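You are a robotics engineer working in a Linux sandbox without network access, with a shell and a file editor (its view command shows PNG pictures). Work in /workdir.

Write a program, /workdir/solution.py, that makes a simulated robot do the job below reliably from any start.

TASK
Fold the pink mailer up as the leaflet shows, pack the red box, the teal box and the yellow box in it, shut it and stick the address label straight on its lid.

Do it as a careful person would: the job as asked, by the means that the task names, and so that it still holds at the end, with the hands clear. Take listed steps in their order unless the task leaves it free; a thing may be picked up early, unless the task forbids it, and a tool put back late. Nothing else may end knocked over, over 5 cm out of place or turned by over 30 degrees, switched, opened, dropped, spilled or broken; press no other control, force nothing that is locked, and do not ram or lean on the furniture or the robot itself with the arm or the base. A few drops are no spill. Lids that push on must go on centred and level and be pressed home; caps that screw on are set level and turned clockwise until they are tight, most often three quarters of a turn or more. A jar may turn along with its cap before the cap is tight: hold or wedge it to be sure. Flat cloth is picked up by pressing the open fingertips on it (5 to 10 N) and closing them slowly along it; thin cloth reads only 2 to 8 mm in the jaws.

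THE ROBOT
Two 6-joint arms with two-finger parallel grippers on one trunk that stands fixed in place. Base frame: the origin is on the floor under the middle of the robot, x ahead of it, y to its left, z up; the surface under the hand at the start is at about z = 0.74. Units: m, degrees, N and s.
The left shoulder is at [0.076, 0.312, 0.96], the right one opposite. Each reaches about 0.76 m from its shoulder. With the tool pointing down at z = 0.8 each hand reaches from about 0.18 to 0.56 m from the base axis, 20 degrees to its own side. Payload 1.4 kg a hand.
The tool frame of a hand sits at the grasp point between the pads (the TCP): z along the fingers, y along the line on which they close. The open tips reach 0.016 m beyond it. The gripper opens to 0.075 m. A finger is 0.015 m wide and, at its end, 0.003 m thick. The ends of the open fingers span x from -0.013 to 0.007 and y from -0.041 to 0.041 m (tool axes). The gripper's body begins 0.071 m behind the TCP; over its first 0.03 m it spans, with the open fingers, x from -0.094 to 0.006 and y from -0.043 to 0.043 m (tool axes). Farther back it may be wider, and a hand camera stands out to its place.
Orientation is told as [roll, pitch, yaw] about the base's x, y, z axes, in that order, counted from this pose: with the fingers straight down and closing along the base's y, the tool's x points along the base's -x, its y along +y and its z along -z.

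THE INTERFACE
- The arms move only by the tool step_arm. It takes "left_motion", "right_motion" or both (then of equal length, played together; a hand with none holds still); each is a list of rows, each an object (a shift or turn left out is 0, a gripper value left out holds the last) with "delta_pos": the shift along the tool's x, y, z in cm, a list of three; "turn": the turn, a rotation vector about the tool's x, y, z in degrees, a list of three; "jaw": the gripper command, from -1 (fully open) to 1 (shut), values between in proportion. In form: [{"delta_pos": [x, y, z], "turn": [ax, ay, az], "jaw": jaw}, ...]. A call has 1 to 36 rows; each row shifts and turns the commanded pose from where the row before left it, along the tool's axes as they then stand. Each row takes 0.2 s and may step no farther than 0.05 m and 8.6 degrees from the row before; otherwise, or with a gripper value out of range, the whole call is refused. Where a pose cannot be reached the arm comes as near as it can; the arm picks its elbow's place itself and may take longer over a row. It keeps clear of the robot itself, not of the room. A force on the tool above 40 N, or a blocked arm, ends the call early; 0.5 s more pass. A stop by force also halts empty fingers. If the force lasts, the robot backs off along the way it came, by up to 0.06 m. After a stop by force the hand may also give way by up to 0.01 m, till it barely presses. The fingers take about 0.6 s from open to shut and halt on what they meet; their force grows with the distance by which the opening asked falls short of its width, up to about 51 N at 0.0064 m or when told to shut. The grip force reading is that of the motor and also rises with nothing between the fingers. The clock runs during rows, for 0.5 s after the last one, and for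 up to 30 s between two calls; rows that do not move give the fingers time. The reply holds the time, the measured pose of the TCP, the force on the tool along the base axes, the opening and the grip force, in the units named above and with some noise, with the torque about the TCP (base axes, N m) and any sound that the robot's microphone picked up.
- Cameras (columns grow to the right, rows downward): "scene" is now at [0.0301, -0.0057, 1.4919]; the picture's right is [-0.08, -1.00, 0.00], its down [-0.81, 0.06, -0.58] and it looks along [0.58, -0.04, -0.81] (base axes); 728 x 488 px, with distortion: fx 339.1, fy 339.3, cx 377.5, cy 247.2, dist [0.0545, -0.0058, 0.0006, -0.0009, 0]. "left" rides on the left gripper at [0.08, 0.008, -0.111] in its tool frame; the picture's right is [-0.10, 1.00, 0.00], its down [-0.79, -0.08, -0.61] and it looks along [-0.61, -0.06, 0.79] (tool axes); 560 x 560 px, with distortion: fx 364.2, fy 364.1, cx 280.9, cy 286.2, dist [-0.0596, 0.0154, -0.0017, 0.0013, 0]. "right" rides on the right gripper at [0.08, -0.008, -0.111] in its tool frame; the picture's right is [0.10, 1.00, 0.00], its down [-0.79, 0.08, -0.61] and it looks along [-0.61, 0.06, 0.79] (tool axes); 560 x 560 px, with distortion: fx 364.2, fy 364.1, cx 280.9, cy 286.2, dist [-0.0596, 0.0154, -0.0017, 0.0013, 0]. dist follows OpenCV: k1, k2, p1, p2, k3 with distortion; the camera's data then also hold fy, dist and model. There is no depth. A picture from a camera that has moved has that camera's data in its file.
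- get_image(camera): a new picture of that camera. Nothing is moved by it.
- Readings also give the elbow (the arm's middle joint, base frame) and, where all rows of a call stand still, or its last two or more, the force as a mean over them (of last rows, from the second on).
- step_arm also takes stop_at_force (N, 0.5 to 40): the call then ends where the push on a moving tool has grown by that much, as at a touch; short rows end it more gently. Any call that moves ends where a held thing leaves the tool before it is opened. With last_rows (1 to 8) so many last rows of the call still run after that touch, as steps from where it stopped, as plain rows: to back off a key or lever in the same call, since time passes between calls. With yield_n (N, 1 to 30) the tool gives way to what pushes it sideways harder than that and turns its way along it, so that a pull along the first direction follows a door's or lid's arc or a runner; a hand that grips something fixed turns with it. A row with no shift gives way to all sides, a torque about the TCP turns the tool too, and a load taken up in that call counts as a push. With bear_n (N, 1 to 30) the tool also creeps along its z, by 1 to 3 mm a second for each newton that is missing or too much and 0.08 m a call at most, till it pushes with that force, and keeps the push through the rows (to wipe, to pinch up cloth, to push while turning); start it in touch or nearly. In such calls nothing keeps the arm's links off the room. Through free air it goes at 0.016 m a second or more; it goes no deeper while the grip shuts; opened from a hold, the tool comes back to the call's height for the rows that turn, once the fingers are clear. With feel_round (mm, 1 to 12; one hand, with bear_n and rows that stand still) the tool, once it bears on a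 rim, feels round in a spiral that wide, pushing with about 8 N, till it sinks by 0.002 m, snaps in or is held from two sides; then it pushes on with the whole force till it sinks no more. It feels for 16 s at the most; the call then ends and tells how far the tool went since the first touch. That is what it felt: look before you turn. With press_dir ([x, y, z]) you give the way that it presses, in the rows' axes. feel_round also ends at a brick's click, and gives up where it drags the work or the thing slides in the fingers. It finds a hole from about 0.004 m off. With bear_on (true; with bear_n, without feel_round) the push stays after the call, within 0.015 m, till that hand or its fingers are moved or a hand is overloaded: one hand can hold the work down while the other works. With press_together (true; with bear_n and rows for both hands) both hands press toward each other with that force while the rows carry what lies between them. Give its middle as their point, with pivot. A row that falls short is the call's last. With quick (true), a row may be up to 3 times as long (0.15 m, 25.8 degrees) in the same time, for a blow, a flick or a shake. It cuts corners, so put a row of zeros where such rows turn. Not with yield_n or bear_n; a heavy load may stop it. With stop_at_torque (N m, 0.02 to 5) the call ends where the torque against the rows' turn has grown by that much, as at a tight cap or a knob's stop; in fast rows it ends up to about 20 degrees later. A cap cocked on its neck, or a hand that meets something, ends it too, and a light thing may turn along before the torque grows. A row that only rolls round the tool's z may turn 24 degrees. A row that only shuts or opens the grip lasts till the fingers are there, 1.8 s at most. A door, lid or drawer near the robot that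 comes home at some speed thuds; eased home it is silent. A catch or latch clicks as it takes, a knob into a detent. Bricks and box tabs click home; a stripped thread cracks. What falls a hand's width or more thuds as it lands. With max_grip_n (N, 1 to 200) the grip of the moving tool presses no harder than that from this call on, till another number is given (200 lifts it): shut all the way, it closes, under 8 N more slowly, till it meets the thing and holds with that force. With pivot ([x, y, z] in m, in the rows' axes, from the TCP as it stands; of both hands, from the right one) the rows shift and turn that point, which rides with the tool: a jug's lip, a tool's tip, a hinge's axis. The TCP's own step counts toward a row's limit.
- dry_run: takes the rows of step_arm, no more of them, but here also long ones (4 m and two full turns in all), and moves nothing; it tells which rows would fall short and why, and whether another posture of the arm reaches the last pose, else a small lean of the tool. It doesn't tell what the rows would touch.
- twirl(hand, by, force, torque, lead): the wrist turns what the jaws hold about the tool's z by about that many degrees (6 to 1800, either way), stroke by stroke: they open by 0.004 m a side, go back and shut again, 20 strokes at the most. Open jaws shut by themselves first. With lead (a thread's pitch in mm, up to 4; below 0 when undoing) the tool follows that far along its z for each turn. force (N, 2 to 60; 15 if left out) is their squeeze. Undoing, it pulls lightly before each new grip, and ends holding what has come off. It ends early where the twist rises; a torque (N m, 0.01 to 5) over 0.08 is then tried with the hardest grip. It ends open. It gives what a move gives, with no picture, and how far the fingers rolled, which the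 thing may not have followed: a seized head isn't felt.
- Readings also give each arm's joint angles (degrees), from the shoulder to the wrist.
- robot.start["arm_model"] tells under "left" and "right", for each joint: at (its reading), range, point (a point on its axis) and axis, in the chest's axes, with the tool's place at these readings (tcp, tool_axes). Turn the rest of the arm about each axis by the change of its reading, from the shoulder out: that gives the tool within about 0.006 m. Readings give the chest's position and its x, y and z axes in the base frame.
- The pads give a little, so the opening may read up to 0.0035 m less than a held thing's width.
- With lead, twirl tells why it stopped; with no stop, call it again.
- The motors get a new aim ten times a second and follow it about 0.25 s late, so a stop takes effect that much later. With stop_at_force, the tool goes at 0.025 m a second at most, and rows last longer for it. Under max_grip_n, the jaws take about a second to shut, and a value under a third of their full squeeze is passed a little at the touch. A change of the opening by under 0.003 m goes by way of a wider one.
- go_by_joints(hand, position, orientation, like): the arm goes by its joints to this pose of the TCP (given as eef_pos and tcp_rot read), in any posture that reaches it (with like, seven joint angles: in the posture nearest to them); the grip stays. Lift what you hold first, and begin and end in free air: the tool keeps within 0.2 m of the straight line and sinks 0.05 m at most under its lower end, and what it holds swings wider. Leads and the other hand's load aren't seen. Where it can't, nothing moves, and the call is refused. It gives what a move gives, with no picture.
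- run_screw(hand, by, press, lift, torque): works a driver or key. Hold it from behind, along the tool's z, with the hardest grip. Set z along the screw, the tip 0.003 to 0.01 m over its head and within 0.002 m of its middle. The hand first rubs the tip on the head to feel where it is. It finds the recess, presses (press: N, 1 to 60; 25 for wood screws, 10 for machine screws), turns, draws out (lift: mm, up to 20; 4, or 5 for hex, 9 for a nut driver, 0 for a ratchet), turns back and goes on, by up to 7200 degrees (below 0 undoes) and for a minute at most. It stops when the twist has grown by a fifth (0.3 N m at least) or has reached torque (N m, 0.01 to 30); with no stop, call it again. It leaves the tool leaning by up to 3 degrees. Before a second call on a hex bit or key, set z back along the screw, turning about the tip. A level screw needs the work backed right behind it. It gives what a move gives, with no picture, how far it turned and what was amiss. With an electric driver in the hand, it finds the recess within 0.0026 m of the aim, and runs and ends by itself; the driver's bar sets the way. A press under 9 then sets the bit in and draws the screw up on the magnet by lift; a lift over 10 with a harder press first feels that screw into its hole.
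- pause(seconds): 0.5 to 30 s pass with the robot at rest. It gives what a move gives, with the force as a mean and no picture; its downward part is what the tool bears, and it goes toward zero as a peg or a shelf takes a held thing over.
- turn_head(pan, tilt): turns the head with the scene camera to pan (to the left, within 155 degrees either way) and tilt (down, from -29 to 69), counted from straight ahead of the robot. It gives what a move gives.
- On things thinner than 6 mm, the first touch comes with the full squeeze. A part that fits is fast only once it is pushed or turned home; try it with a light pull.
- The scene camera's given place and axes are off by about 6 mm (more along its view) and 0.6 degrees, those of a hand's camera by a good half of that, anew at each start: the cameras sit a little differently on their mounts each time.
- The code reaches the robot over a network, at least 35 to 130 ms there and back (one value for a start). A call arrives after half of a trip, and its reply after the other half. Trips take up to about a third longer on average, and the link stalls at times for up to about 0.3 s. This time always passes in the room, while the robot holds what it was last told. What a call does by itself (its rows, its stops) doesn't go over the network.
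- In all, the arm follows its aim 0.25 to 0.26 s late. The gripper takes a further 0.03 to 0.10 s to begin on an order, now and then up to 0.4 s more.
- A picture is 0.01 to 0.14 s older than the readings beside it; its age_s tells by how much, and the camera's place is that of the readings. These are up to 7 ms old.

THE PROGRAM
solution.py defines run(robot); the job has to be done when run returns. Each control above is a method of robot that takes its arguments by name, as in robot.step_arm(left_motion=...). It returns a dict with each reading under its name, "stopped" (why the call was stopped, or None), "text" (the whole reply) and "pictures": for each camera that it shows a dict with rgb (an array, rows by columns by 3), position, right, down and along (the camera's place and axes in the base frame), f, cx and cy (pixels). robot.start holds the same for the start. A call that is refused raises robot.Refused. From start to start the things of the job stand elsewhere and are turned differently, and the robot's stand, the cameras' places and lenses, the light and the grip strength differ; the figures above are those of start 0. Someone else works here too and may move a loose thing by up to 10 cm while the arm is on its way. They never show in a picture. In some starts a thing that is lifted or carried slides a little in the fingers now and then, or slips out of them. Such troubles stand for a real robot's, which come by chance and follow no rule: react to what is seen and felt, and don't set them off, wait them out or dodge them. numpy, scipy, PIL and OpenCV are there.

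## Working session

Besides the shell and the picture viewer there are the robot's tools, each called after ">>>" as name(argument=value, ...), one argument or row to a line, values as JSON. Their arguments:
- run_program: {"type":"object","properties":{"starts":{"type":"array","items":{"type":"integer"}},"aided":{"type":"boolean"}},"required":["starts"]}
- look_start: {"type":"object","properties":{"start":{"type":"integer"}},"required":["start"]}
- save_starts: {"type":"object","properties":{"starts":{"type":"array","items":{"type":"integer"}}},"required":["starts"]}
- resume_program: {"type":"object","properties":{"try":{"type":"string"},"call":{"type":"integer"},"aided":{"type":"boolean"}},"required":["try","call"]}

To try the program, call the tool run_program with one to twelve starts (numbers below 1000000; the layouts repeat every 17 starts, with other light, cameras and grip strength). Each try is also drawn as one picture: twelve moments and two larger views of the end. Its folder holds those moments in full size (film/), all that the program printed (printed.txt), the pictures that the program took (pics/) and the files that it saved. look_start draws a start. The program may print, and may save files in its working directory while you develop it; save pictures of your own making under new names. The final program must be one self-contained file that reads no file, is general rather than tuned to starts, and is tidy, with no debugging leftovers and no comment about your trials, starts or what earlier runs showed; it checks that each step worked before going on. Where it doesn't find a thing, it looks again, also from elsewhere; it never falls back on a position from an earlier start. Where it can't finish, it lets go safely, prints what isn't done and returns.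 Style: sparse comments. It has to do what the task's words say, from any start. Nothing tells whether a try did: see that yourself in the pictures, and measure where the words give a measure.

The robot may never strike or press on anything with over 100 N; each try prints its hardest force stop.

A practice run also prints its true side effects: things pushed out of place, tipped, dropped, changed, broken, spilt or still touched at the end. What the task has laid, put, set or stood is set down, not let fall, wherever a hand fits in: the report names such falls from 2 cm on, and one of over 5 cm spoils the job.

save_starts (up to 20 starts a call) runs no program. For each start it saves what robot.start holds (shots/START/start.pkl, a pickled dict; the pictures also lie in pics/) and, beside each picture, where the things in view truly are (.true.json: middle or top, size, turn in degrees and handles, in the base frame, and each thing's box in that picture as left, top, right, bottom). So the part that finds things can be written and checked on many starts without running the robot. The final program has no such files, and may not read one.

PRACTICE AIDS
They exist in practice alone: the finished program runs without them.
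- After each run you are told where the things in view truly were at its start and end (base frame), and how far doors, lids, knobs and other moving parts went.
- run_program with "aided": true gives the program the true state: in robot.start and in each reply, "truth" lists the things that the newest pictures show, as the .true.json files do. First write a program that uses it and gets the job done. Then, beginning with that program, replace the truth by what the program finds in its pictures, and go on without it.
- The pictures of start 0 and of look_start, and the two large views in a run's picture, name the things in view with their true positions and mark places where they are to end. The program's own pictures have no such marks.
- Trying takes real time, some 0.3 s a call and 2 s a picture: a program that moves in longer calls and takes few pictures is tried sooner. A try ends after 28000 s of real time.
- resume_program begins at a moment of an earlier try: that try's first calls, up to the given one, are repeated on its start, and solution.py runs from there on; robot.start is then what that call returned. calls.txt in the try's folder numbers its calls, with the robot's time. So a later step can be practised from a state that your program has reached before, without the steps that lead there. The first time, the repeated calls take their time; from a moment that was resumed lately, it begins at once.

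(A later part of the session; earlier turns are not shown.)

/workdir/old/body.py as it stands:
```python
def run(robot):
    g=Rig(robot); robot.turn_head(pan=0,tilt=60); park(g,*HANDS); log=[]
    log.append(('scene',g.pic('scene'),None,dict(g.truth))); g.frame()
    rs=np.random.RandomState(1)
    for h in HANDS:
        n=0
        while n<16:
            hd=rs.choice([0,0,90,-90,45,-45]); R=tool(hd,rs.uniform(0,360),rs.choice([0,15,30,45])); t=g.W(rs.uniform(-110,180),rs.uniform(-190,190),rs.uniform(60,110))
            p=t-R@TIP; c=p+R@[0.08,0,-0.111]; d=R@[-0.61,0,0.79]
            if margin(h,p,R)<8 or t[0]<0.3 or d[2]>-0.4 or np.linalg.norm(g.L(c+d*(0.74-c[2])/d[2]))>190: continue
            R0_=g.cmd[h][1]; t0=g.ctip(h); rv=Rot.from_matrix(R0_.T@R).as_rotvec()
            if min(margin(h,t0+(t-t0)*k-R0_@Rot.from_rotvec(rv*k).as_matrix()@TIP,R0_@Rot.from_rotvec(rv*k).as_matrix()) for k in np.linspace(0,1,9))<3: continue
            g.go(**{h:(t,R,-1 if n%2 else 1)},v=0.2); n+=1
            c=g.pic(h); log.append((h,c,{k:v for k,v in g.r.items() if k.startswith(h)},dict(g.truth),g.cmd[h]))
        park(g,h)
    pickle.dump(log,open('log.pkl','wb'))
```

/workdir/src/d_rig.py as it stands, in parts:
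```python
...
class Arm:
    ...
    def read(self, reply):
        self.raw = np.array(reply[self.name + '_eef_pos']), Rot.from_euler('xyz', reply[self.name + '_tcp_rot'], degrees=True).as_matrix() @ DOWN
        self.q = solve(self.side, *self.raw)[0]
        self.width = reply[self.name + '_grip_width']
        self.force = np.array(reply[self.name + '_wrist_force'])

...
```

```bash
cd /workdir && cat src/c_vis.py src/d_rig.py
```

```text
class View:
    """A picture with the pose of its camera. An error e shifts that by e[:3] and turns it by e[3:]."""

    def __init__(self, pic):
        self.rgb = pic['rgb']
        self.K = np.array([[pic['f'], 0, pic['cx']], [0, pic.get('fy', pic['f']), pic['cy']], [0, 0, 1.0]])
        self.D = np.array(pic.get('dist', [0] * 5), float)
        self.R = Rot.from_matrix(np.array([pic['right'], pic['down'], pic['along']], float).T).as_matrix()
        self.p = np.array(pic['position'], float)
        self.pivot = np.zeros(3)
        self.log = np.log(cv2.GaussianBlur(self.rgb.astype(np.float32), (0, 0), 0.7) + 3)
        self.red = self.log[..., 0] - self.log[..., 1]
        self.hidden = np.zeros(self.red.shape, np.uint8)

    def moved(self, e):
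        if e is None:
            return self.p, self.R
        Q = turn(e[3:])
        return self.p + self.pivot - Q @ self.pivot + e[:3], Q @ self.R

    def project(self, P, e=None):
        p, R = self.moved(e)
        C = (np.reshape(P, (-1, 3)) - p) @ R
        x, y = (C[:, :2] / np.maximum(C[:, 2:], 0.01)).T
        r = np.minimum(x * x + y * y, 2.2)
        k1, k2, p1, p2, k3 = self.D
        bent = np.c_[x * k + 2 * p1 * x * y + p2 * (r + 2 * x * x), y * k + p1 * (r + 2 * y * y) + 2 * p2 * x * y]
        return (bent * self.K[[0, 1], [0, 1]] + self.K[:2, 2]).reshape(np.shape(P)[:-1] + (2,))

    def onto(self, uv, z):
        flat = cv2.undistortPoints(np.array(uv, float).reshape(-1, 1, 2), self.K, self.D).reshape(-1, 2)
        rays = np.c_[flat, np.ones(len(flat))] @ self.R.T
        return self.p + rays * ((z - self.p[2]) / rays[:, 2])[:, None]

    @staticmethod
    def sample(img, uv):
        uv = np.asarray(uv, np.float32)
        grid = uv[:, None] if uv.ndim == 2 else uv
        out = cv2.remap(img, grid[..., 0], grid[..., 1], cv2.INTER_LINEAR, borderMode=cv2.BORDER_REPLICATE)
        return out.reshape(uv.shape[:-1] + img.shape[2:])

    def open_at(self, uv):
        h, w = self.red.shape
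        return (uv > 2).all(-1) & (uv < [w - 3, h - 3]).all(-1) & (self.sample(self.hidden, uv) == 0)

    def fill(self, polygons, e=None):
        mask = np.zeros(self.red.shape, np.uint8)
        for P in polygons:
            P = np.linspace(P, np.roll(P, -1, 0), 5, endpoint=False).transpose(1, 0, 2).reshape(-1, 3)
            cv2.fillPoly(mask, [np.round(np.clip(self.project(P, e), -4000, 4000) * 8).astype(np.int32)], 255, shift=3)
        return mask

    def hide(self, parts):
        for P in parts:
            P = P[(P - self.p) @ self.R[:, 2] > 0.02]
            if len(P) > 2:
                cv2.fillConvexPoly(self.hidden, cv2.convexHull(np.clip(self.project(P), -4000, 4000).astype(np.int32)), 255)
        self.hidden = cv2.dilate(self.hidden, np.ones((7, 7), np.uint8))


def silhouette(view, state, e=None):
    """Rim points of the mailer that should stand out against the room: index, pixel, outward normal."""
    P, along = rim(state)
    uv = view.project(P, e)
    n = (view.project(P + along * 0.001, e) - uv)[:, ::-1] * [1, -1]
    n /= norm(n)[:, None] + 1e-9
    mask = view.fill(outlines(state), e)
    ahead, behind = (np.max([view.sample(mask, uv + n * s * k) for k in (2.5, 5)], 0) > 127 for s in (1, -1))
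    n[ahead] *= -1
    i = np.flatnonzero((ahead != behind) & view.open_at(uv) & ((P - view.p) @ view.R[:, 2] > 0.03))
    return i, uv[i], n[i]


def find_edges(view, uv, n, reach):
    """How far along n the picture goes from pink to something bright that is not pink."""
    t = np.arange(-reach - 3, reach + 4.0)
    line = uv[:, None] + n[:, None] * t[:, None]
    red, light, seen = view.sample(view.red, line), view.sample(view.log[..., 0], line), view.open_at(line)
    slope = red[:, 2:-4] - red[:, 4:-2]
    gain = light[:, 6:] - light[:, :-6]
    ok = (red[:, :-6] - red[:, 6:] > 0.11) & (gain > -0.3) & (gain < 0.9) & seen[:, 6:] & seen[:, :-6]
    score = np.where(ok, slope, 0) * np.exp(-0.8 * (t[3:-3] / reach) ** 2)
    r, k = np.arange(len(uv)), score.argmax(1)
    a, b, c = (slope[r, np.clip(k + d, 0, 2 * reach)] for d in (-1, 0, 1))
    return k - reach + np.clip((a - c) / (2 * np.minimum(a - 2 * b + c, -1e-6)), -0.5, 0.5), score[r, k] > 0.01


class Fit:
    """Fits the values named in `free` (name: how far it may be off) and the camera's error to the silhouette."""

    def __init__(self, view, state, free, camera, reaches=(24, 16, 10, 6, 4)):
        self.start, self.keys = dict(state), list(free)
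        self.scale = np.array(list(free.values()) + [camera[0]] * 3 + [camera[1]] * 3)
        self.state, self.e, self.count, self.share = dict(state), np.zeros(6), 0, 0.0
        x = np.zeros(len(self.scale))
        for reach in reaches:
            i, uv, n = silhouette(view, *self.unpack(x))
            if len(i) < 15:
                return
            d, ok = find_edges(view, uv, n, reach)
            if ok.sum() < 15:
                return
            i, n, goal = i[ok], n[ok], (uv + n * d[:, None])[ok]

            def miss(x):
                state, e = self.unpack(x)
                return ((view.project(rim(state)[0][i], e) - goal) * n).sum(1)
            r = miss(x)
            J = np.array([miss(x + 0.01 * u) - r for u in np.eye(len(x))]).T / 0.01
            step = np.zeros(len(x))
            for part in (0.5, 0.3, 0.2, 0.2):
                soft = max(part * reach, 1.5)
                w = (1 + ((r + J @ step) / soft) ** 2) ** -2 / (1.5 + 0.4 * soft) ** 2
                info = J.T @ (J * w[:, None])
                step = -np.linalg.solve(info + np.eye(len(x)), J.T @ (w * r) + x)
            x = x + step
        self.state, self.e = self.unpack(x)
        self.info = info / np.outer(self.scale, self.scale)
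        self.spread = dict(zip(self.keys, np.sqrt(np.diag(np.linalg.inv(info + np.eye(len(x))))) * self.scale))
        self.edges = i, goal, n, miss(x)
        self.count = (abs(self.edges[3]) < 2).sum()
        self.share = self.count / len(ok)

    def unpack(self, x):
        x = x * self.scale
        return {**self.start, **{k: self.start.get(k, 0) + d for k, d in zip(self.keys, x)}}, x[-6:]


CELL = 0.004
GRID = np.stack(np.meshgrid(np.arange(0.0, 0.9, CELL), np.arange(-0.8, 0.7, CELL), [TABLE], indexing='ij'), -1)[:, :, 0]


def table_colour(view):
    uv = view.project(GRID[70:140, 70:290])
    colours = view.sample(view.log, uv)[view.open_at(uv)]
    bright = colours[colours[:, 1] > np.percentile(colours[:, 1], 90) - 0.25]
    red = bright[:, 0] - bright[:, 1]
    return np.median(bright[red < np.percentile(red, 15) + 0.06], 0)


def locate(view, state, angles, radius):
    """Slides the mailer's silhouette over the pink of a scene picture, to within `radius` of its last place."""
    uv = view.project(GRID)
    r, g, b = np.moveaxis(view.sample(view.log, uv) - table_colour(view), -1, 0)
    pink = (r - g > 0.14) & (r - g < 0.75) & (r > -0.8) & (b - g > -0.12) & (b - g < 0.55 * (r - g) + 0.03)
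    votes = (np.where(pink, 1.0, -0.7) * view.open_at(uv)).astype(np.float32)
    pad = int(radius / CELL)
    votes = cv2.copyMakeBorder(votes, pad, pad, pad, pad, cv2.BORDER_CONSTANT, value=0)
    best = (-np.inf, state)
    for a in angles:
        shape = (view.sample(view.fill(outlines({**state, 'a': a})), uv) / 255).astype(np.float32)
        _, score, _, (j, i) = cv2.minMaxLoc(cv2.matchTemplate(votes, shape, cv2.TM_CCORR))
        if score > best[0]:
            best = (score, {**state, 'x': state['x'] + (i - pad) * CELL, 'y': state['y'] + (j - pad) * CELL, 'a': wrap(a)})
    return best[1]


OPEN, SHUT = 0.075, 0.0


class Arm:
    """Turns true poses of a point of the hand into rows, allowing for the arm's errors and its joints' friction."""

    def __init__(self, name, reply):
        self.name, self.side = name, 1 if name == 'left' else -1
        self.error, self.lag, self.point = np.zeros(20), LAG.copy(), TIP
        self.read(reply)
        self.opening = self.width
        self.sync()

    def read(self, reply):
        self.raw = np.array(reply[self.name + '_eef_pos']), Rot.from_euler('xyz', reply[self.name + '_tcp_rot'], degrees=True).as_matrix() @ DOWN
        self.q = solve(self.side, *self.raw)[0]
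        self.width = reply[self.name + '_grip_width']
        self.force = np.array(reply[self.name + '_wrist_force'])

    def sync(self):
        self.sent, self.want, self.lead, self.bias = self.raw, self.q, np.zeros(6), np.zeros(6)

    def learn(self):
        self.bias = np.clip(self.bias + self.q - self.want, -3, 3)
        self.want = self.q

    def pose(self, q=None):
        p, R = true_pose(self.side, self.q if q is None else q, self.error)
        return p + R @ self.point, R

    def aim(self):
        return self.pose(self.want)

    def joints(self, p, R):
        return true_joints(self.side, p - R @ self.point, R, self.error)

    def room(self, poses):
        return min(self.joints(p, R)[1] for p, R, *_ in poses)

    def steps(self, path, speed, spin):
        """path: (place or None, axes or None[, opening]); gives one pose and opening for each row."""
        (p0, R0), w0, out = self.aim(), self.opening, []
        for p, R, *w in path:
            p, R, w = p0 if p is None else p, R0 if R is None else R, w[0] if w else w0
            by = turn_of(R0.T @ R)
            n = int(max(1, np.ceil(max(norm(p - p0) / speed, norm(by) / spin) / 0.2 - 1e-3)))
            out += [(p0 + (p - p0) * k, R0 @ turn(by, k), w0 + (w - w0) * k) for k in np.arange(1, n + 1) / n]
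            p0, R0, w0 = p, R, w
        return out

    def row(self, p, R, opening):
        q = np.clip(self.joints(p, R)[0], LOW + 1, HIGH - 1)
        self.lead = np.clip(self.lead + (q - self.want) / 0.1, -1, 1)
        self.want, self.opening = q, opening
        p, R, _ = chain(self.side, np.clip(q + self.lead * self.lag - self.bias, LOW + 0.5, HIGH - 0.5))
        p0, R0 = self.sent
        shift, by = R0.T @ (p - p0), turn_of(R0.T @ R)
        k = 1 / max(1, norm(shift) / 0.0495, norm(by) / 8.5)
        self.sent = p0 + R0 @ shift * k, R0 @ turn(by, k)
        return {'delta_pos': (shift * k * 100).tolist(), 'turn': (by * k).tolist(), 'jaw': float(np.clip(1 - 2 * opening / OPEN, -1, 1))}

    def parts(self):
        p, R = true_pose(self.side, self.q, self.error)
        j = chain(self.side, self.q)[2]
        return [P @ R.T + p for P in hand_parts(self.width)] + [rod(j[2], j[3], 0.045), rod(j[1] + 0.05 * Z, j[2], 0.042), rod(j[0], j[1], 0.055)]

    def camera(self, q, mount, error):
        p, R = true_pose(self.side, q, error)
        return p + R @ (mount[0] + error[14:17]), R @ turn(error[17:]) @ mount[1]


class Rig:
    def __init__(self, robot):
        self.robot = robot
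        self.left, self.right = self.arms = Arm('left', robot.start), Arm('right', robot.start)
        self.scene_error = np.zeros(6)
        self.mailer = {'x': 0.4, 'y': -0.1, 'a': 0.0}

    def call(self, name, **args):
        reply = getattr(self.robot, name)(**args)
        for arm in self.arms:
            arm.read(reply)
        return reply

    def other(self, arm):
        return self.left if arm is self.right else self.right

    def move(self, paths, speed=0.15, spin=30, wait=0, free=False, **options):
        """paths: arm -> path. With free, the hands end touching nothing, and what they miss their aim by is learnt."""
        steps = {arm: arm.steps(path, speed, spin) for arm, path in paths.items()}
        count = max(map(len, steps.values())) + wait
        for first in range(0, count, 36):
            rows = {arm.name + '_motion': [arm.row(*s[min(k, len(s) - 1)]) for k in range(first, min(first + 36, count))] for arm, s in steps.items()}
            reply = self.call('step_arm', **rows, **options)
            cut = [arm for arm in steps if reply['stopped'] or arm.name + ' hand out of reach' in reply['text']]
            for arm in cut:
                arm.sync()
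            if cut:
                return False
        for arm in steps if free else ():
            arm.learn()
        return True

    def view(self, arm=None):
        name = arm.name if arm else 'scene'
        view = View(self.call('get_image', camera=name)['pictures'][name])
        if arm:
            p, R = arm.raw
            view.mount = R.T @ (view.p - p), R.T @ view.R
            view.p, view.R = arm.camera(arm.q, view.mount, arm.error)
            view.pivot = arm.pose()[0] - view.p
            view.hide(arm.parts()[:7] + self.other(arm).parts())
        else:
            view.p, view.R = view.moved(self.scene_error)
            view.hide(self.left.parts() + self.right.parts())
        return view

    def park(self, *arms):
        paths = {}
        for arm in arms:
            p, R = arm.aim()
            paths[arm] = [(np.array([*p[:2], max(p[2], 0.87)]), None), (np.array([0.3, 0.34 * arm.side - 0.02, 0.92]), tool(0))]
        self.move(paths, speed=0.18, free=True)


class Frame:
    """Places in mm and hand poses about a point of the mailer; x is turned by `way`, y is flipped if `flip` is -1."""

    def __init__(self, rig, arm, u=0, v=0, way=0, flip=1):
        m = rig.mailer
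        self.rig, self.arm, self.flip = rig, arm, flip
        self.origin = np.array([m['x'], m['y'], TABLE]) + turn(Z, m['a']) @ [u, v, 0] / 1000
        self.axes = turn(Z, m['a'] + way)

    def place(self, x, y, z):
        return self.origin + self.axes @ [x, self.flip * y, z] / 1000

    def hand(self, heading, lean_x=0, lean_y=0):
        return self.axes @ tool(self.flip * heading, lean_x, self.flip * lean_y)

    def local(self, p):
        return (p - self.origin) @ self.axes * [1000, 1000 * self.flip, 1000]

    def at(self):
        return self.local(self.arm.pose()[0])

    def path(self, *points):
        """points: (x, y, z[, (heading, lean_x, lean_y) or None[, opening]])"""
        return [(self.place(*p[:3]), self.hand(*p[3]) if len(p) > 3 and p[3] else None, *p[4:]) for p in points]

    def go(self, *points, **options):
        return self.rig.move({self.arm: self.path(*points)}, **options)
```

```bash
cd /workdir && cat src/e_cal.py dbg.py body.py mk tv.py crop.py
```

```text
FLAT = {'x': 0.02, 'y': 0.02, 'a': 5}


def find_blank(rig):
    view = rig.view()
    fit = Fit(view, locate(view, rig.mailer, range(0, 360, 6), 0.3), FLAT, (0.006, 0.5), (10, 6, 4, 4))
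    if fit.share < 0.7 or fit.count < 100:
        raise Trouble('the flat mailer was not found')
    rig.mailer, rig.scene_error = fit.state, rig.scene_error + fit.e


def lookouts(rig, arm, view):
    """Varied poses from which the hand's camera sees much of the blank's outline."""
    chance = np.random.RandomState(0)
    edge = rim(rig.mailer)[0][silhouette(rig.view(), rig.mailer)[0]]
    inward = bearing(edge.mean(0) - shoulder(arm.side))
    out = []
    for heading, back, aside in ((0, 10, 0), (45, 0, 25), (85, 15, 0), (70, 40, -10), (0, 40, 15), (-70, 35, 10), (-85, 5, 0), (-45, 10, -30), (0, 5, -20)):
        R = turn(Z, inward) @ tool(heading, -back, aside)
        best = (40, None)
        for tip in chance.uniform([0.28, -0.2, 0.82], [0.52, 0.2, 0.86], (150, 3)) + [0, rig.mailer['y'], 0]:
            body = np.vstack(hand_parts(0)) @ R.T + tip - R @ TIP
            if body[:, 0].max() > 0.6 or body[:, 0].min() < 0.2 or arm.room([(tip, R)]) < 10 or tip[1] * arm.side < -0.2:
                continue
            view.p, view.R = tip + R @ (view.mount[0] - TIP), R @ view.mount[1]
            near = edge[((edge - view.p) @ view.R[:, 2] > 0.05) & (norm(edge - view.p) < 0.4)]
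            near = near[view.open_at(view.project(near))] if len(near) else near
            if len(near) > 40:
                score = len(near) * np.linalg.svd(near - near.mean(0))[1][1] ** 0.5 * chance.uniform(1, 1.3)
                best = max(best, (score, tip), key=lambda b: b[0])
        if best[1] is not None:
            out.append((best[1], R))
    return out


def fit_arm(arm, seen):
    def misses(x):
        out = [x]
        for q, mount, pivot, p, R, weight in seen:
            mp, mR = arm.camera(q, mount, x * ARM_ERROR)
            r = weight @ np.r_[mp + mR @ pivot - p - R @ pivot, turn_of(mR @ R.T)]
            out.append(r / (1 + r @ r / 25) ** 0.4)
        return np.concatenate(out)
    return least_squares(misses, arm.error / ARM_ERROR, max_nfev=12).x * ARM_ERROR


def calibrate(rig, arm):
    """Finds the arm's errors by looking at the flat blank from several sides."""
    seen, slips = [], []
    for tip, R in lookouts(rig, arm, rig.view(arm)):
        if not rig.move({arm: [(tip, R, SHUT)]}, speed=0.18, spin=35):
            continue
        slips.append((arm.lead, arm.q - arm.want))
        view = rig.view(arm)
        reaches = (24, 16, 10, 6, 4) if len(seen) > 2 else (64, 48, 36, 24, 16, 10, 6, 4)
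        fit = Fit(view, rig.mailer, {}, (0.012, 4) if len(seen) < 3 else (0.006, 1.5), reaches)
        if fit.share > 0.7 and fit.count > 50:
            noise = np.linalg.inv(fit.info + np.diag([1e3] * 3 + [0.01] * 3)) + np.diag([0.0008] * 3 + [0.15] * 3) ** 2
            seen.append((arm.q, view.mount, view.pivot @ view.R, *view.moved(fit.e), np.linalg.inv(np.linalg.cholesky(noise))))
            arm.error = fit_arm(arm, seen)
        note('cal', arm.name, fit.count, fit.share, fit.e[:3] * 1000, fit.e[3:], arm.q - arm.want)
    if len(seen) < 5:
        raise Trouble(f'the {arm.name} arm could not be calibrated')
    lead, miss = np.array(slips).transpose(1, 0, 2)
    spread = lead - lead.mean(0)
    arm.lag = arm.lag - (spread * miss).sum(0) / ((spread ** 2).sum(0) + 2)
    note('cal', arm.name, arm.error / ARM_ERROR, arm.lag)
    rig.park(arm)


import pickle, sys
np.set_printoptions(precision=1, suppress=True, linewidth=250)
TRUTH = {}
SAVED = {}
def fmt(x):
    if isinstance(x, (float, np.floating)): return f'{x:.2f}'.rstrip('0').rstrip('.')
    if isinstance(x, np.ndarray): return '[' + ' '.join(f'{v:.1f}'.replace('.0', '') for v in x.ravel()) + ']'
    return str(x)
def note(*a): print(*map(fmt, a))
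def short(n): return ''.join(w[0] for w in n.split()).upper() if n != 'lid' else 'LID'
def angles(): return ' '.join(f"{short(n)}{t['now']:.0f}" for n, t in sorted(TRUTH.items()) if 'now' in t and abs(t['now']) > 1.5 and t['fresh'])
def mtruth():
    m = TRUTH.get('pink mailer')
    return '' if m is None else f"M{m['centre'][0]*1000:.0f},{m['centre'][1]*1000:.0f},{wrap(m['yaw']+90):.0f}" + (f"/{m['tilt']:.0f}" if m['tilt'] > 0.5 else '')
_call, _move = Rig.call, Rig.move
def call(self, name, **args):
    r = _call(self, name, **args); self.calls = getattr(self, 'calls', 0) + 1; self.clock = r['clock']
    for t in TRUTH.values(): t['fresh'] = False
    for t in r.get('truth', []): TRUTH[t['name'].replace('pink mailer ', '')] = dict(t, fresh=True)
    known = ('clock', 'left_', 'right_', 'chest', 'head pan', 'left joints allow', 'right joints allow', 'stops so far')
    x = [l[:170] for l in r['text'].split('\n') if not l.startswith(known)]
    if name == 'step_arm' and x: print('   >>', x)
    return r
def move(self, paths, speed=0.15, spin=30, tag=None, **k):
    for arm, path in paths.items():
        m = arm.room(arm.steps(path, speed, spin))
        if m < 1: print('!! room', arm.name, round(m), tag)
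    ok = _move(self, paths, speed, spin, **k)
    if tag:
        f = Frame(self, None)
        note(f'{tag:8s}', *[x for arm in paths for x in (arm.name[0], 'c', f.local(arm.aim()[0]).round(), 'm', f.local(arm.pose()[0]), 'e', (turn_of(arm.pose()[1] @ arm.aim()[1].T) @ f.axes).round(), 'w', round(arm.width * 1000, 1), 'F', (arm.force @ f.axes).round())], '|', mtruth(), angles())
    return ok
Rig.call, Rig.move = call, move
def mark(rig, name):
    SAVED[rig.clock] = pickle.dumps((name, {k: v for k, v in rig.__dict__.items() if k not in ('robot', 'arms', 'left', 'right')}, [a.__dict__ for a in rig.arms]))
    pickle.dump(SAVED, open('state.pkl', 'wb')); print(f'== {name}: call {rig.calls} t {rig.clock}', mtruth(), angles())
def restore(rig):
    if 'STATE' not in globals(): return None
    st = pickle.loads(STATE); k = min(st, key=lambda t: abs(t - rig.robot.start['clock']))
    if abs(k - rig.robot.start['clock']) > 0.05: return None
    name, d, arms = pickle.loads(st[k]); rig.__dict__.update(d); SAVED.update({t: v for t, v in st.items() if t <= k})
    for a, x in zip(rig.arms, arms): a.__dict__.update(x)
    print('resumed after', name); return name
def stages(robot, *steps):
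    rig = Rig(robot); done = restore(rig); names = [f.__name__ for f in steps]
    for f in steps[names.index(done) + 1 if done else 0:]:
        try: f(rig)
        except Trouble as e:
            print('TROUBLE', e); rig.view(); return
        mark(rig, f.__name__)
def prepare(rig):
    rig.call('turn_head', pan=0, tilt=60); rig.park(*rig.arms); find_blank(rig); note(rig.mailer, mtruth())
    for arm in rig.arms: calibrate(rig, arm)

def look(rig, arm=None, free={}):
    view = rig.view(arm); fit = Fit(view, rig.mailer, {**FLAT, **free}, (0.001, 0.2))
    note('   look', np.array([(fit.state[k] - rig.mailer.get(k, 0)) * (1000 if k in 'xy' else 1) for k in fit.keys]), fit.count, fit.share)
    if fit.count > 30: rig.mailer = fit.state

def pinch(rig, arm, name, u, v, way, L, F=7, depth=16, tx=0, gap=4, yaw=0, r0=-3.5, r1=2.5):
    m = Frame(rig, arm, u, v, way); arm.point = TIP
    hd = max((90, -90), key=lambda a: arm.room(m.path((30, 0, 0, (a, 0)), (20, 0, 15, (a, -30))))); sg = np.sign(hd)
    o = lambda r: (hd + yaw * sg, -r, tx * sg); c = L + gap - 37.5
    m.go((c, 0, 50, o(r0), OPEN), free=True); look(rig, arm); m = Frame(rig, arm, u, v, way)
    m.go((c, 0, 22, o(r0)), speed=0.08, free=True); m.go((c, 0, 9, o(r0)), speed=0.04, free=True); a0 = m.at()
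    m.go((c, 0, -depth, o(r0)), speed=0.06); a1 = m.at()
    side = np.sign(m.hand(hd)[:, 1] @ -m.axes[:, 0]); roll = lambda: -side * np.degrees(arm.pose()[1][2, 1]); ra = roll()
    rig.view(arm)
    m.go((c, 0, -depth, o(r1), 0.055), spin=3.75, max_grip_n=F); w1 = arm.width; rb = roll(); an = angles()
    arm.point = TIP + [0, side * w1 / 2, 0]
    rig.move({arm: [(None, m.hand(*o(10)), 0.045), (None, m.hand(*o(30)), 0.04)]}, spin=20)
    rig.view(arm); note(name, f'F{F} dp{depth} tx{tx} yaw{yaw}', a0 - [c, 0, 9], a1 - [c, 0, 0], 'roll', ra, rb, 'w', w1 * 1000, arm.width * 1000, an, '>', angles())
    ok = arm.width > w1 - 0.006; arm.point = TIP
    rig.move({arm: [(None, None, OPEN)]}, max_grip_n=200); p = arm.aim()[0]
    rig.move({arm: [(p + 0.03 * Z, None), (p + 0.06 * Z, m.hand(hd))]}, free=True)
    return ok

def trials(rig):
    import itertools
    P = itertools.cycle([dict(), dict(F=10, depth=22), dict(F=5), dict(tx=-4, yaw=0), dict(tx=4)])
    for name, (u, v, t, L) in dict(RIW=(0, -155, -90, 62), RBE=(80, -88.5, -90, 50), FW=(-56, 30, 180, 61.5), LIW=(0, 155, 90, 62), LBE=(80, 88.5, 90, 50), LFE=(-80, 88.5, 90, 50), RFE=(-80, -88.5, -90, 50)).items():
        for k in range(2):
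            room = lambda arm: max(arm.room(Frame(rig, arm, u, v, t).path((30, 0, 0, (a, 0)), (20, 0, 15, (a, -30)))) for a in (90, -90))
            arm = max(rig.arms, key=room)
            if room(arm) < 5 or Frame(rig, arm, u, v, t).place(30, 0, 0)[0] < 0.26: break
            if k == 0: rig.park(rig.other(arm))
            if pinch(rig, arm, name + arm.name[0], u, v, t, L, **next(P)): break

def run(robot): stages(robot, prepare, trials)
#!/bin/sh
cd /workdir; cat src/*.py dbg.py body.py > solution.py
if [ -n "$1" ]; then python3 -c "
import glob;print('STATE=',open(glob.glob('runs/$1*/state.pkl')[0],'rb').read())" >> solution.py; fi; python3 -m pyflakes solution.py 2>/dev/null | head; python3 -c "import ast;ast.parse(open('solution.py').read())"; date +%T
import pickle,glob,sys,os,json,time
for f in sorted(glob.glob('/workdir/src/*.py')):
    exec(compile(open(f).read(),f,'exec'))
np.set_printoptions(precision=4,suppress=True,linewidth=200)
def draw(v,S,fit=None,sc=1):
    im=cv2.resize(v.rgb[:,:,::-1].copy(),None,fx=sc,fy=sc,interpolation=cv2.INTER_CUBIC); e=None if fit is None else fit.e
    cs,_=cv2.findContours(cv2.resize(v.hidden,None,fx=sc,fy=sc),cv2.RETR_LIST,cv2.CHAIN_APPROX_NONE); cv2.drawContours(im,cs,-1,(0,200,200),1)
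    for p in v.project(rim(S)[0],e): cv2.circle(im,tuple(np.clip((p+.5)*sc,-9999,9999).astype(int).tolist()),1,(255,80,0),-1)
    if fit is not None and fit.count:
        for p,r in zip(fit.edges[1],fit.edges[3]): cv2.circle(im,tuple(((p+.5)*sc).astype(int).tolist()),1,(0,255,0) if abs(r)<2 else (0,0,255),-1)
    return im
def sheet(ims,cols,sc=1,path='/workdir/tmp/a.png'):
    ims=[cv2.resize(i,None,fx=sc,fy=sc,interpolation=cv2.INTER_AREA) for i in ims]; H=max(i.shape[0] for i in ims); W=max(i.shape[1] for i in ims)
    ims=[cv2.copyMakeBorder(i,0,H-i.shape[0],0,W-i.shape[1],cv2.BORDER_CONSTANT) for i in ims]
    while len(ims)%cols: ims.append(np.zeros_like(ims[0]))
    cv2.imwrite(path,np.vstack([np.hstack(ims[k:k+cols]) for k in range(0,len(ims),cols)]))
import cv2,glob,numpy as np,sys,os
# crop.py rundir cam from to cols scale y0 y1 x0 x1
a=sys.argv; f=sorted(glob.glob(glob.glob('/workdir/runs/'+a[1]+'*')[0]+'/pics/*_'+a[2]+'.png'),key=lambda p:int(os.path.basename(p).split('_')[0]))
f=f[int(a[3]):int(a[4])]; cols=int(a[5]); sc=float(a[6]); y0,y1,x0,x1=map(int,a[7:11]); ims=[]
for n in f:
    i=cv2.resize(cv2.imread(n)[y0:y1,x0:x1],None,fx=sc,fy=sc,interpolation=cv2.INTER_CUBIC if sc>1 else cv2.INTER_AREA); cv2.putText(i,os.path.basename(n)[:-4],(4,14),0,0.5,(0,255,255),1); ims.append(i)
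while len(ims)%cols: ims.append(np.zeros_like(ims[0]))
cv2.imwrite('/workdir/tmp/a.png',np.vstack([np.hstack(ims[k:k+cols]) for k in range(0,len(ims),cols)])); print(len(f))
```

```bash
cd /workdir && python3 - <<'E'
s=open('src/d_rig.py').read()
s=s.replace("""        for arm in self.arms:
            arm.read(reply)
        return reply""","""        for arm in self.arms if name != 'get_image' else ():
            arm.read(reply)
        return reply""")
open('src/d_rig.py','w').write(s)
s=open('dbg.py').read()
s=s.replace("self.clock = r['clock']","self.clock = r.get('clock', getattr(self, 'clock', 0))").replace("r['text'].split","r.get('text', '').split")
open('dbg.py','w').write(s)
E
./mk; cat runs/038*/printed.txt | tail -20; cat runs/038*/calls.txt | tail
```

```text
01:05:06
  File "solution.py", line 623, in stages
    try: f(rig)
         ~^^^^^
  File "solution.py", line 628, in prepare
    rig.call('turn_head', pan=0, tilt=60); rig.park(*rig.arms); find_blank(rig); note(rig.mailer, mtruth())
                                                                ~~~~~~~~~~^^^^^
  File "solution.py", line 511, in find_blank
    view = rig.view()
  File "solution.py", line 458, in view
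    view = View(self.call('get_image', camera=name)['pictures'][name])
                ~~~~~~~~~^^^^^^^^^^^^^^^^^^^^^^^^^^
  File "solution.py", line 593, in call
    r = _call(self, name, **args); self.calls = getattr(self, 'calls', 0) + 1; self.clock = r['clock']
  File "solution.py", line 434, in call
    arm.read(reply)
    ~~~~~~~~^^^^^^^
  File "solution.py", line 367, in read
    self.raw = np.array(reply[self.name + '_eef_pos']), Rot.from_euler('xyz', reply[self.name + '_tcp_rot'], degrees=True).as_matrix() @ DOWN
                        ~~~~~^^^^^^^^^^^^^^^^^^^^^^^^
KeyError: 'left_eef_pos'
1 1.3 s turn_head
2 3.4 s step_arm
3 3.5 s get_image
```

>>> run_program(
  starts=[15],
  aided=true,
)

```text
start 15: the program ran to its end; ended at 225 s after 183 calls; force stops 0; side effects: none; picture: runs/039_start15/film.png
truly, at the start (base frame, m): pink mailer middle [0.394, -0.113, 0.741], turned -92.0 degrees; red box middle [0.677, 0.189, 0.759], turned -104.0 degrees; pink mailer inside top [0.398, -0.113, 0.742], turned -92.0 degrees; teal box middle [0.595, 0.209, 0.76], turned -104.0 degrees; yellow box middle [0.512, 0.229, 0.759], turned -104.0 degrees; pink mailer right outer wall middle [0.39, -0.235, 0.741], turned to -0.0 degrees (shut 90.0, open 0.0); pink mailer right front ear middle [0.305, -0.223, 0.741], turned to -0.0 degrees (shut 90.0, open 0.0); pink mailer front wall middle [0.308, -0.11, 0.741], turned to 0.0 degrees (shut 90.0, open 0.0); pink mailer right wall top middle [0.388, -0.268, 0.741], turned to 0.0 degrees (shut 90.0, open 0.0); pink mailer left inner wall middle [0.402, 0.075, 0.741], turned to 0.0 degrees (shut 90.0, open 0.0); pink mailer left wall top middle [0.401, 0.042, 0.741], turned to 0.0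 degrees (shut 90.0, open 0.0); pink mailer left front ear middle [0.314, 0.003, 0.741], turned to -0.0 degrees (shut 90.0, open 0.0); pink mailer right back ear middle [0.475, -0.23, 0.741], turned to 0.0 degrees (shut 90.0, open 0.0); pink mailer right inner wall middle [0.387, -0.301, 0.741], turned to 0.0 degrees (shut 90.0, open 0.0); pink mailer back wall middle [0.481, -0.117, 0.741], turned to -0.0 degrees (shut 90.0, open 0.0); pink mailer left outer wall middle [0.399, 0.009, 0.741], turned to -0.0 degrees (shut 90.0, open 0.0)
truly, at the end (base frame, m): pink mailer middle [0.395, -0.102, 0.741], turned -91.0 degrees; red box middle [0.677, 0.189, 0.759], turned -104.0 degrees; pink mailer inside top [0.399, -0.102, 0.742], turned -91.0 degrees; teal box middle [0.595, 0.209, 0.76], turned -104.0 degrees; yellow box middle [0.512, 0.229, 0.759], turned -104.0 degrees; address label middle [0.43, -0.518, 0.815], turned -83.0 degrees; pink mailer right front ear middle [0.308, -0.213, 0.746], turned to 12.6 degrees (shut 90.0, open 0.0); pink mailer right outer wall middle [0.393, -0.224, 0.741], turned to 0.2 degrees (shut 90.0, open 0.0); pink mailer right wall top middle [0.392, -0.257, 0.741], turned to 0.5 degrees (shut 90.0, open 0.0); pink mailer front wall middle [0.308, -0.101, 0.741], turned to 0.0 degrees (shut 90.0, open 0.0); pink mailer right inner wall middle [0.392, -0.29, 0.746], turned to 8.8 degrees (shut 90.0, open 0.0); pink mailer right back ear middle [0.478, -0.217, 0.741], turned to 0.1 degrees (shut 90.0, open 0.0); pink mailer back wall middle [0.482, -0.103, 0.741], turned to -0.1 degrees (shut 90.0, open 0.0); pink mailer left front ear middle [0.311, 0.012, 0.741], turned to 0.8 degrees (shut 90.0, open 0.0); pink mailer left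 outer wall middle [0.397, 0.02, 0.741], turned to -0.0 degrees (shut 90.0, open 0.0); pink mailer right lid wing middle [0.567, -0.211, 0.741], turned to 0.1 degrees (shut 90.0, open 0.0)
truly, parts that move: pink mailer right outer wall turns from 90 (shut) to 0 (open) degrees: -0 at the start, -0.1 to 0.3 on the way, 0.2 at the end; pink mailer right front ear turns from 90 (shut) to 0 (open) degrees: -0 at the start, -0 to 12.6 on the way, 12.6 at the end; pink mailer front wall turns from 90 (shut) to 0 (open) degrees: 0 at the start, 0 to 3.7 on the way, 0 at the end; pink mailer right wall top turns from 90 (shut) to 0 (open) degrees: 0 at the start, -0.7 to 6.3 on the way, 0.5 at the end; pink mailer left inner wall turns from 90 (shut) to 0 (open) degrees: 0 at the start, -0.1 to 0.6 on the way, -0.1 at the end; pink mailer left wall top turns from 90 (shut) to 0 (open) degrees: 0 at the start, -0.5 to 0.6 on the way, 0.5 at the end; pink mailer left front ear turns from 90 (shut) to 0 (open) degrees: -0 at the start, -0 to 1.1 on the way, 0.8 at the end; pink mailer right back ear turns from 90 (shut) to 0 (open) degrees: 0 at the start, 0 to 4 on the way, 0.1 at the end
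 0.7 0.4 1 -1.3 -2.1 -0.2 0.1 0.7 -0.6 0.1] [0.2 0.9 0.5 0.4 0.6 0.3]
!! room left 0 None
cal right 212 0.99 [-15.5 -18.1 -3.9] [-2.3 5.1 -4.4] [0.1 0.7 -0.6 0.3 -0.1 0.7]
cal right 189 0.96 [1 0.9 2.6] [0.2 -0.7 -0] [0 0.4 -0.4 0.2 -0.3 0.4]
cal right 148 0.93 [0.3 1 1.2] [-0.1 0.7 0.5] [0.1 0.1 -0.2 -0.4 -0.3 0]
cal right 152 0.96 [2 0.3 -3.2] [-0.1 0.1 0.3] [0.3 0.4 -0.4 0.1 -0.1 0.4]
cal right 125 0.97 [-1.4 -2.2 -1.7] [-0.1 0.1 0.1] [0.1 0.5 -0.5 0.3 -0.1 0.3]
cal right 127 0.98 [0.3 2.5 -0] [-0 0.2 0.2] [0.1 0.4 -0.4 0.1 -0.2 0.4]
cal right 204 0.93 [0.9 -3.1 0.9] [0.1 -0.1 0.2] [0 0.5 -0.4 -0 -0.3 0.3]
cal right 229 0.96 [0.8 -0.6 0.3] [-0.3 -0.4 0.2] [0 0.4 -0.2 -0.1 -0.2 0.2]
cal right 155 0.98 [-1.5 -2.6 -1.8] [-0.1 -0.2 -0.1] [0.1 -0 0.2 -0.5 -0 0.7]
cal right [-0 -0.6 0.6 2 -0.3 1.6 0.8 -0.2 -0.4 0.1 1.1 1.1 -1.5 -0.5 0.4 -0.3 -0.8 -0.5 -0.1 0.3] [0.2 0.9 0.6 0.5 0.5 0.4]
== prepare: call 45 t 57.4 M394,-113,-2 
   look [0.5 0.4 0.3] 88 0.91
RIWr F7 dp16 tx0 yaw0 [0.4 -0.8 -0] [0 -1.5 -0.7] roll -2.87 2.12 w 63.7 39.1 RIW2 RWT2 > 
   look [0.5 -3.6 0.2] 90 0.89
RIWr F10 dp22 tx0 yaw0 [0.2 -0.2 0.4] [-1.2 0.3 -1.2] roll -3.12 1.88 w 62.3 60.7 RIW3 > RIW29 RWT6
   look [-0.3 3 1.1] 82 0.8
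RBEr F5 dp16 tx0 yaw0 [0.1 1.6 1] [0.8 1.6 0.4] roll -3.02 2.1 w 65.1 38.6 RBE4 RIW9 > RIW9
   look [2.8 -4.3 -0.3] 86 0.84
RBEr F7 dp16 tx-4 yaw0 [0.2 -2.7 0.1] [-0 -1.9 0.5] roll -3.22 2.08 w 63.5 40 RBE4 RIW9 > RIW9
   look [-3.6 5.3 -0.4] 65 0.84
FWr F7 dp16 tx4 yaw0 [2.5 1.3 -1.2] [1.3 0.2 0.2] roll -3.19 2.31 w 63.9 39.8 FW4 > 
   look [-2.8 0.5 0.2] 76 0.96
FWr F7 dp16 tx0 yaw0 [1.1 1.3 -0.2] [1 0.8 -0.7] roll -3.45 2.04 w 55.4 39.3  > 
!! room right -3 None
   look [0 0 0] 0 0
!! room right -1 None
LIWr F10 dp22 tx0 yaw0 [0.8 0.3 5.7] [5 -2.6 1.3] roll -1.69 3.48 w 54.5 39.8  > 
!! room right -3 None
   look [0 0 0] 0 0
!! room right -2 None
LIWr F5 dp16 tx0 yaw0 [0.8 -2 4.1] [2.1 -0.6 4.4] roll -2.56 3.19 w 56.1 40.5  > 
   look [2.1 11.1 -0] 91 0.94
LFEr F7 dp16 tx-4 yaw0 [-0.6 1.3 0.6] [-2.6 2.5 1.3] roll -4.02 2.81 w 54.5 39.1  > 
   look [-0.2 2.7 0.1] 84 0.9
LFEr F7 dp16 tx4 yaw0 [-0.6 0.7 -0.6] [0.8 0.8 1.4] roll -3.54 3.04 w 55.2 39.8  > 
   look [1.5 -1.9 0.1] 73 0.74
RFEr F7 dp16 tx0 yaw0 [1.4 -1 0.1] [0.7 -1 -2.1] roll -3.18 2.75 w 60.5 39.8 RFE3 RIW9 > RIW9
   look [-0.1 -2.2 0.1] 70 0.69
RFEr F10 dp22 tx0 yaw0 [0.8 0.4 -0] [-0.4 -0.5 -2.8] roll -3.32 1.93 w 66.7 55.9 RFE4 RIW9 > RFE13 RIW9
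== trials: call 183 t 224.7 M395,-102,-1 RFE13 RIW9
```

```bash
cd /workdir && head -30 runs/039_start15/printed.txt; ls runs/039_start15/pics | wc -l; python3 crop.py 039 right 10 28 6 0.55 100 560 60 500
```

```text
{'x': np.float64(0.3830929916705328), 'y': np.float64(-0.11547698974049543), 'a': np.float64(-2.24741801311197)} M394,-113,-2
cal left 216 0.94 [-4.1 -10.1 -2] [0.5 -0.6 -0.3] [-0.1 0.5 -0.4 0.5 -0.2 0.1]
cal left 199 0.87 [3.4 2.7 -3.7] [-0.5 -1.1 0] [-0.1 0.4 -0.3 0.3 -0.1 0.4]
cal left 192 0.96 [-2.8 10 -3.8] [0.3 0.2 -0.2] [0.1 0.6 -0.3 -0.2 0 0.5]
cal left 113 0.97 [-0.5 -2.4 2.6] [-0.1 0.2 -0.1] [-0.2 0.6 -0.1 0.2 -0.2 0]
cal left 247 0.96 [1.6 -0.9 3.1] [-0 0.1 -0.3] [-0.1 0.4 -0.1 0 -0.1 0.3]
cal left 162 0.98 [-0.1 3.4 0.2] [0 0 0.3] [-0.1 0.5 -0.4 0.3 -0.3 0.1]
cal left 144 0.94 [-0.6 0.3 -0.7] [-0.1 0.2 0.1] [-0.1 0.4 -0.1 0.1 -0.4 -0.1]
cal left 179 0.97 [-0.1 0.5 -0.5] [-0.1 0.2 0.2] [-0 0.4 -0.2 0.1 -0.1 0.3]
cal left 145 0.9 [-2 -0.8 -0.3] [-0 -0.1 -0.2] [-0.1 0.4 -0.1 0.1 -0.2 0.4]
cal left [-0 -0 0.4 -0.5 0 -0.2 -0.5 -0.3 0.1 0.3 0.7 0.4 1 -1.3 -2.1 -0.2 0.1 0.7 -0.6 0.1] [0.2 0.9 0.5 0.4 0.6 0.3]
!! room left 0 None
cal right 212 0.99 [-15.5 -18.1 -3.9] [-2.3 5.1 -4.4] [0.1 0.7 -0.6 0.3 -0.1 0.7]
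cal right 189 0.96 [1 0.9 2.6] [0.2 -0.7 -0] [0 0.4 -0.4 0.2 -0.3 0.4]
cal right 148 0.93 [0.3 1 1.2] [-0.1 0.7 0.5] [0.1 0.1 -0.2 -0.4 -0.3 0]
cal right 152 0.96 [2 0.3 -3.2] [-0.1 0.1 0.3] [0.3 0.4 -0.4 0.1 -0.1 0.4]
cal right 125 0.97 [-1.4 -2.2 -1.7] [-0.1 0.1 0.1] [0.1 0.5 -0.5 0.3 -0.1 0.3]
cal right 127 0.98 [0.3 2.5 -0] [-0 0.2 0.2] [0.1 0.4 -0.4 0.1 -0.2 0.4]
cal right 204 0.93 [0.9 -3.1 0.9] [0.1 -0.1 0.2] [0 0.5 -0.4 -0 -0.3 0.3]
cal right 229 0.96 [0.8 -0.6 0.3] [-0.3 -0.4 0.2] [0 0.4 -0.2 -0.1 -0.2 0.2]
cal right 155 0.98 [-1.5 -2.6 -1.8] [-0.1 -0.2 -0.1] [0.1 -0 0.2 -0.5 -0 0.7]
cal right [-0 -0.6 0.6 2 -0.3 1.6 0.8 -0.2 -0.4 0.1 1.1 1.1 -1.5 -0.5 0.4 -0.3 -0.8 -0.5 -0.1 0.3] [0.2 0.9 0.6 0.5 0.5 0.4]
== prepare: call 45 t 57.4 M394,-113,-2 
   look [0.5 0.4 0.3] 88 0.91
RIWr F7 dp16 tx0 yaw0 [0.4 -0.8 -0] [0 -1.5 -0.7] roll -2.87 2.12 w 63.7 39.1 RIW2 RWT2 > 
   look [0.5 -3.6 0.2] 90 0.89
RIWr F10 dp22 tx0 yaw0 [0.2 -0.2 0.4] [-1.2 0.3 -1.2] roll -3.12 1.88 w 62.3 60.7 RIW3 > RIW29 RWT6
   look [-0.3 3 1.1] 82 0.8
RBEr F5 dp16 tx0 yaw0 [0.1 1.6 1] [0.8 1.6 0.4] roll -3.02 2.1 w 65.1 38.6 RBE4 RIW9 > RIW9
   look [2.8 -4.3 -0.3] 86 0.84
124
18
```

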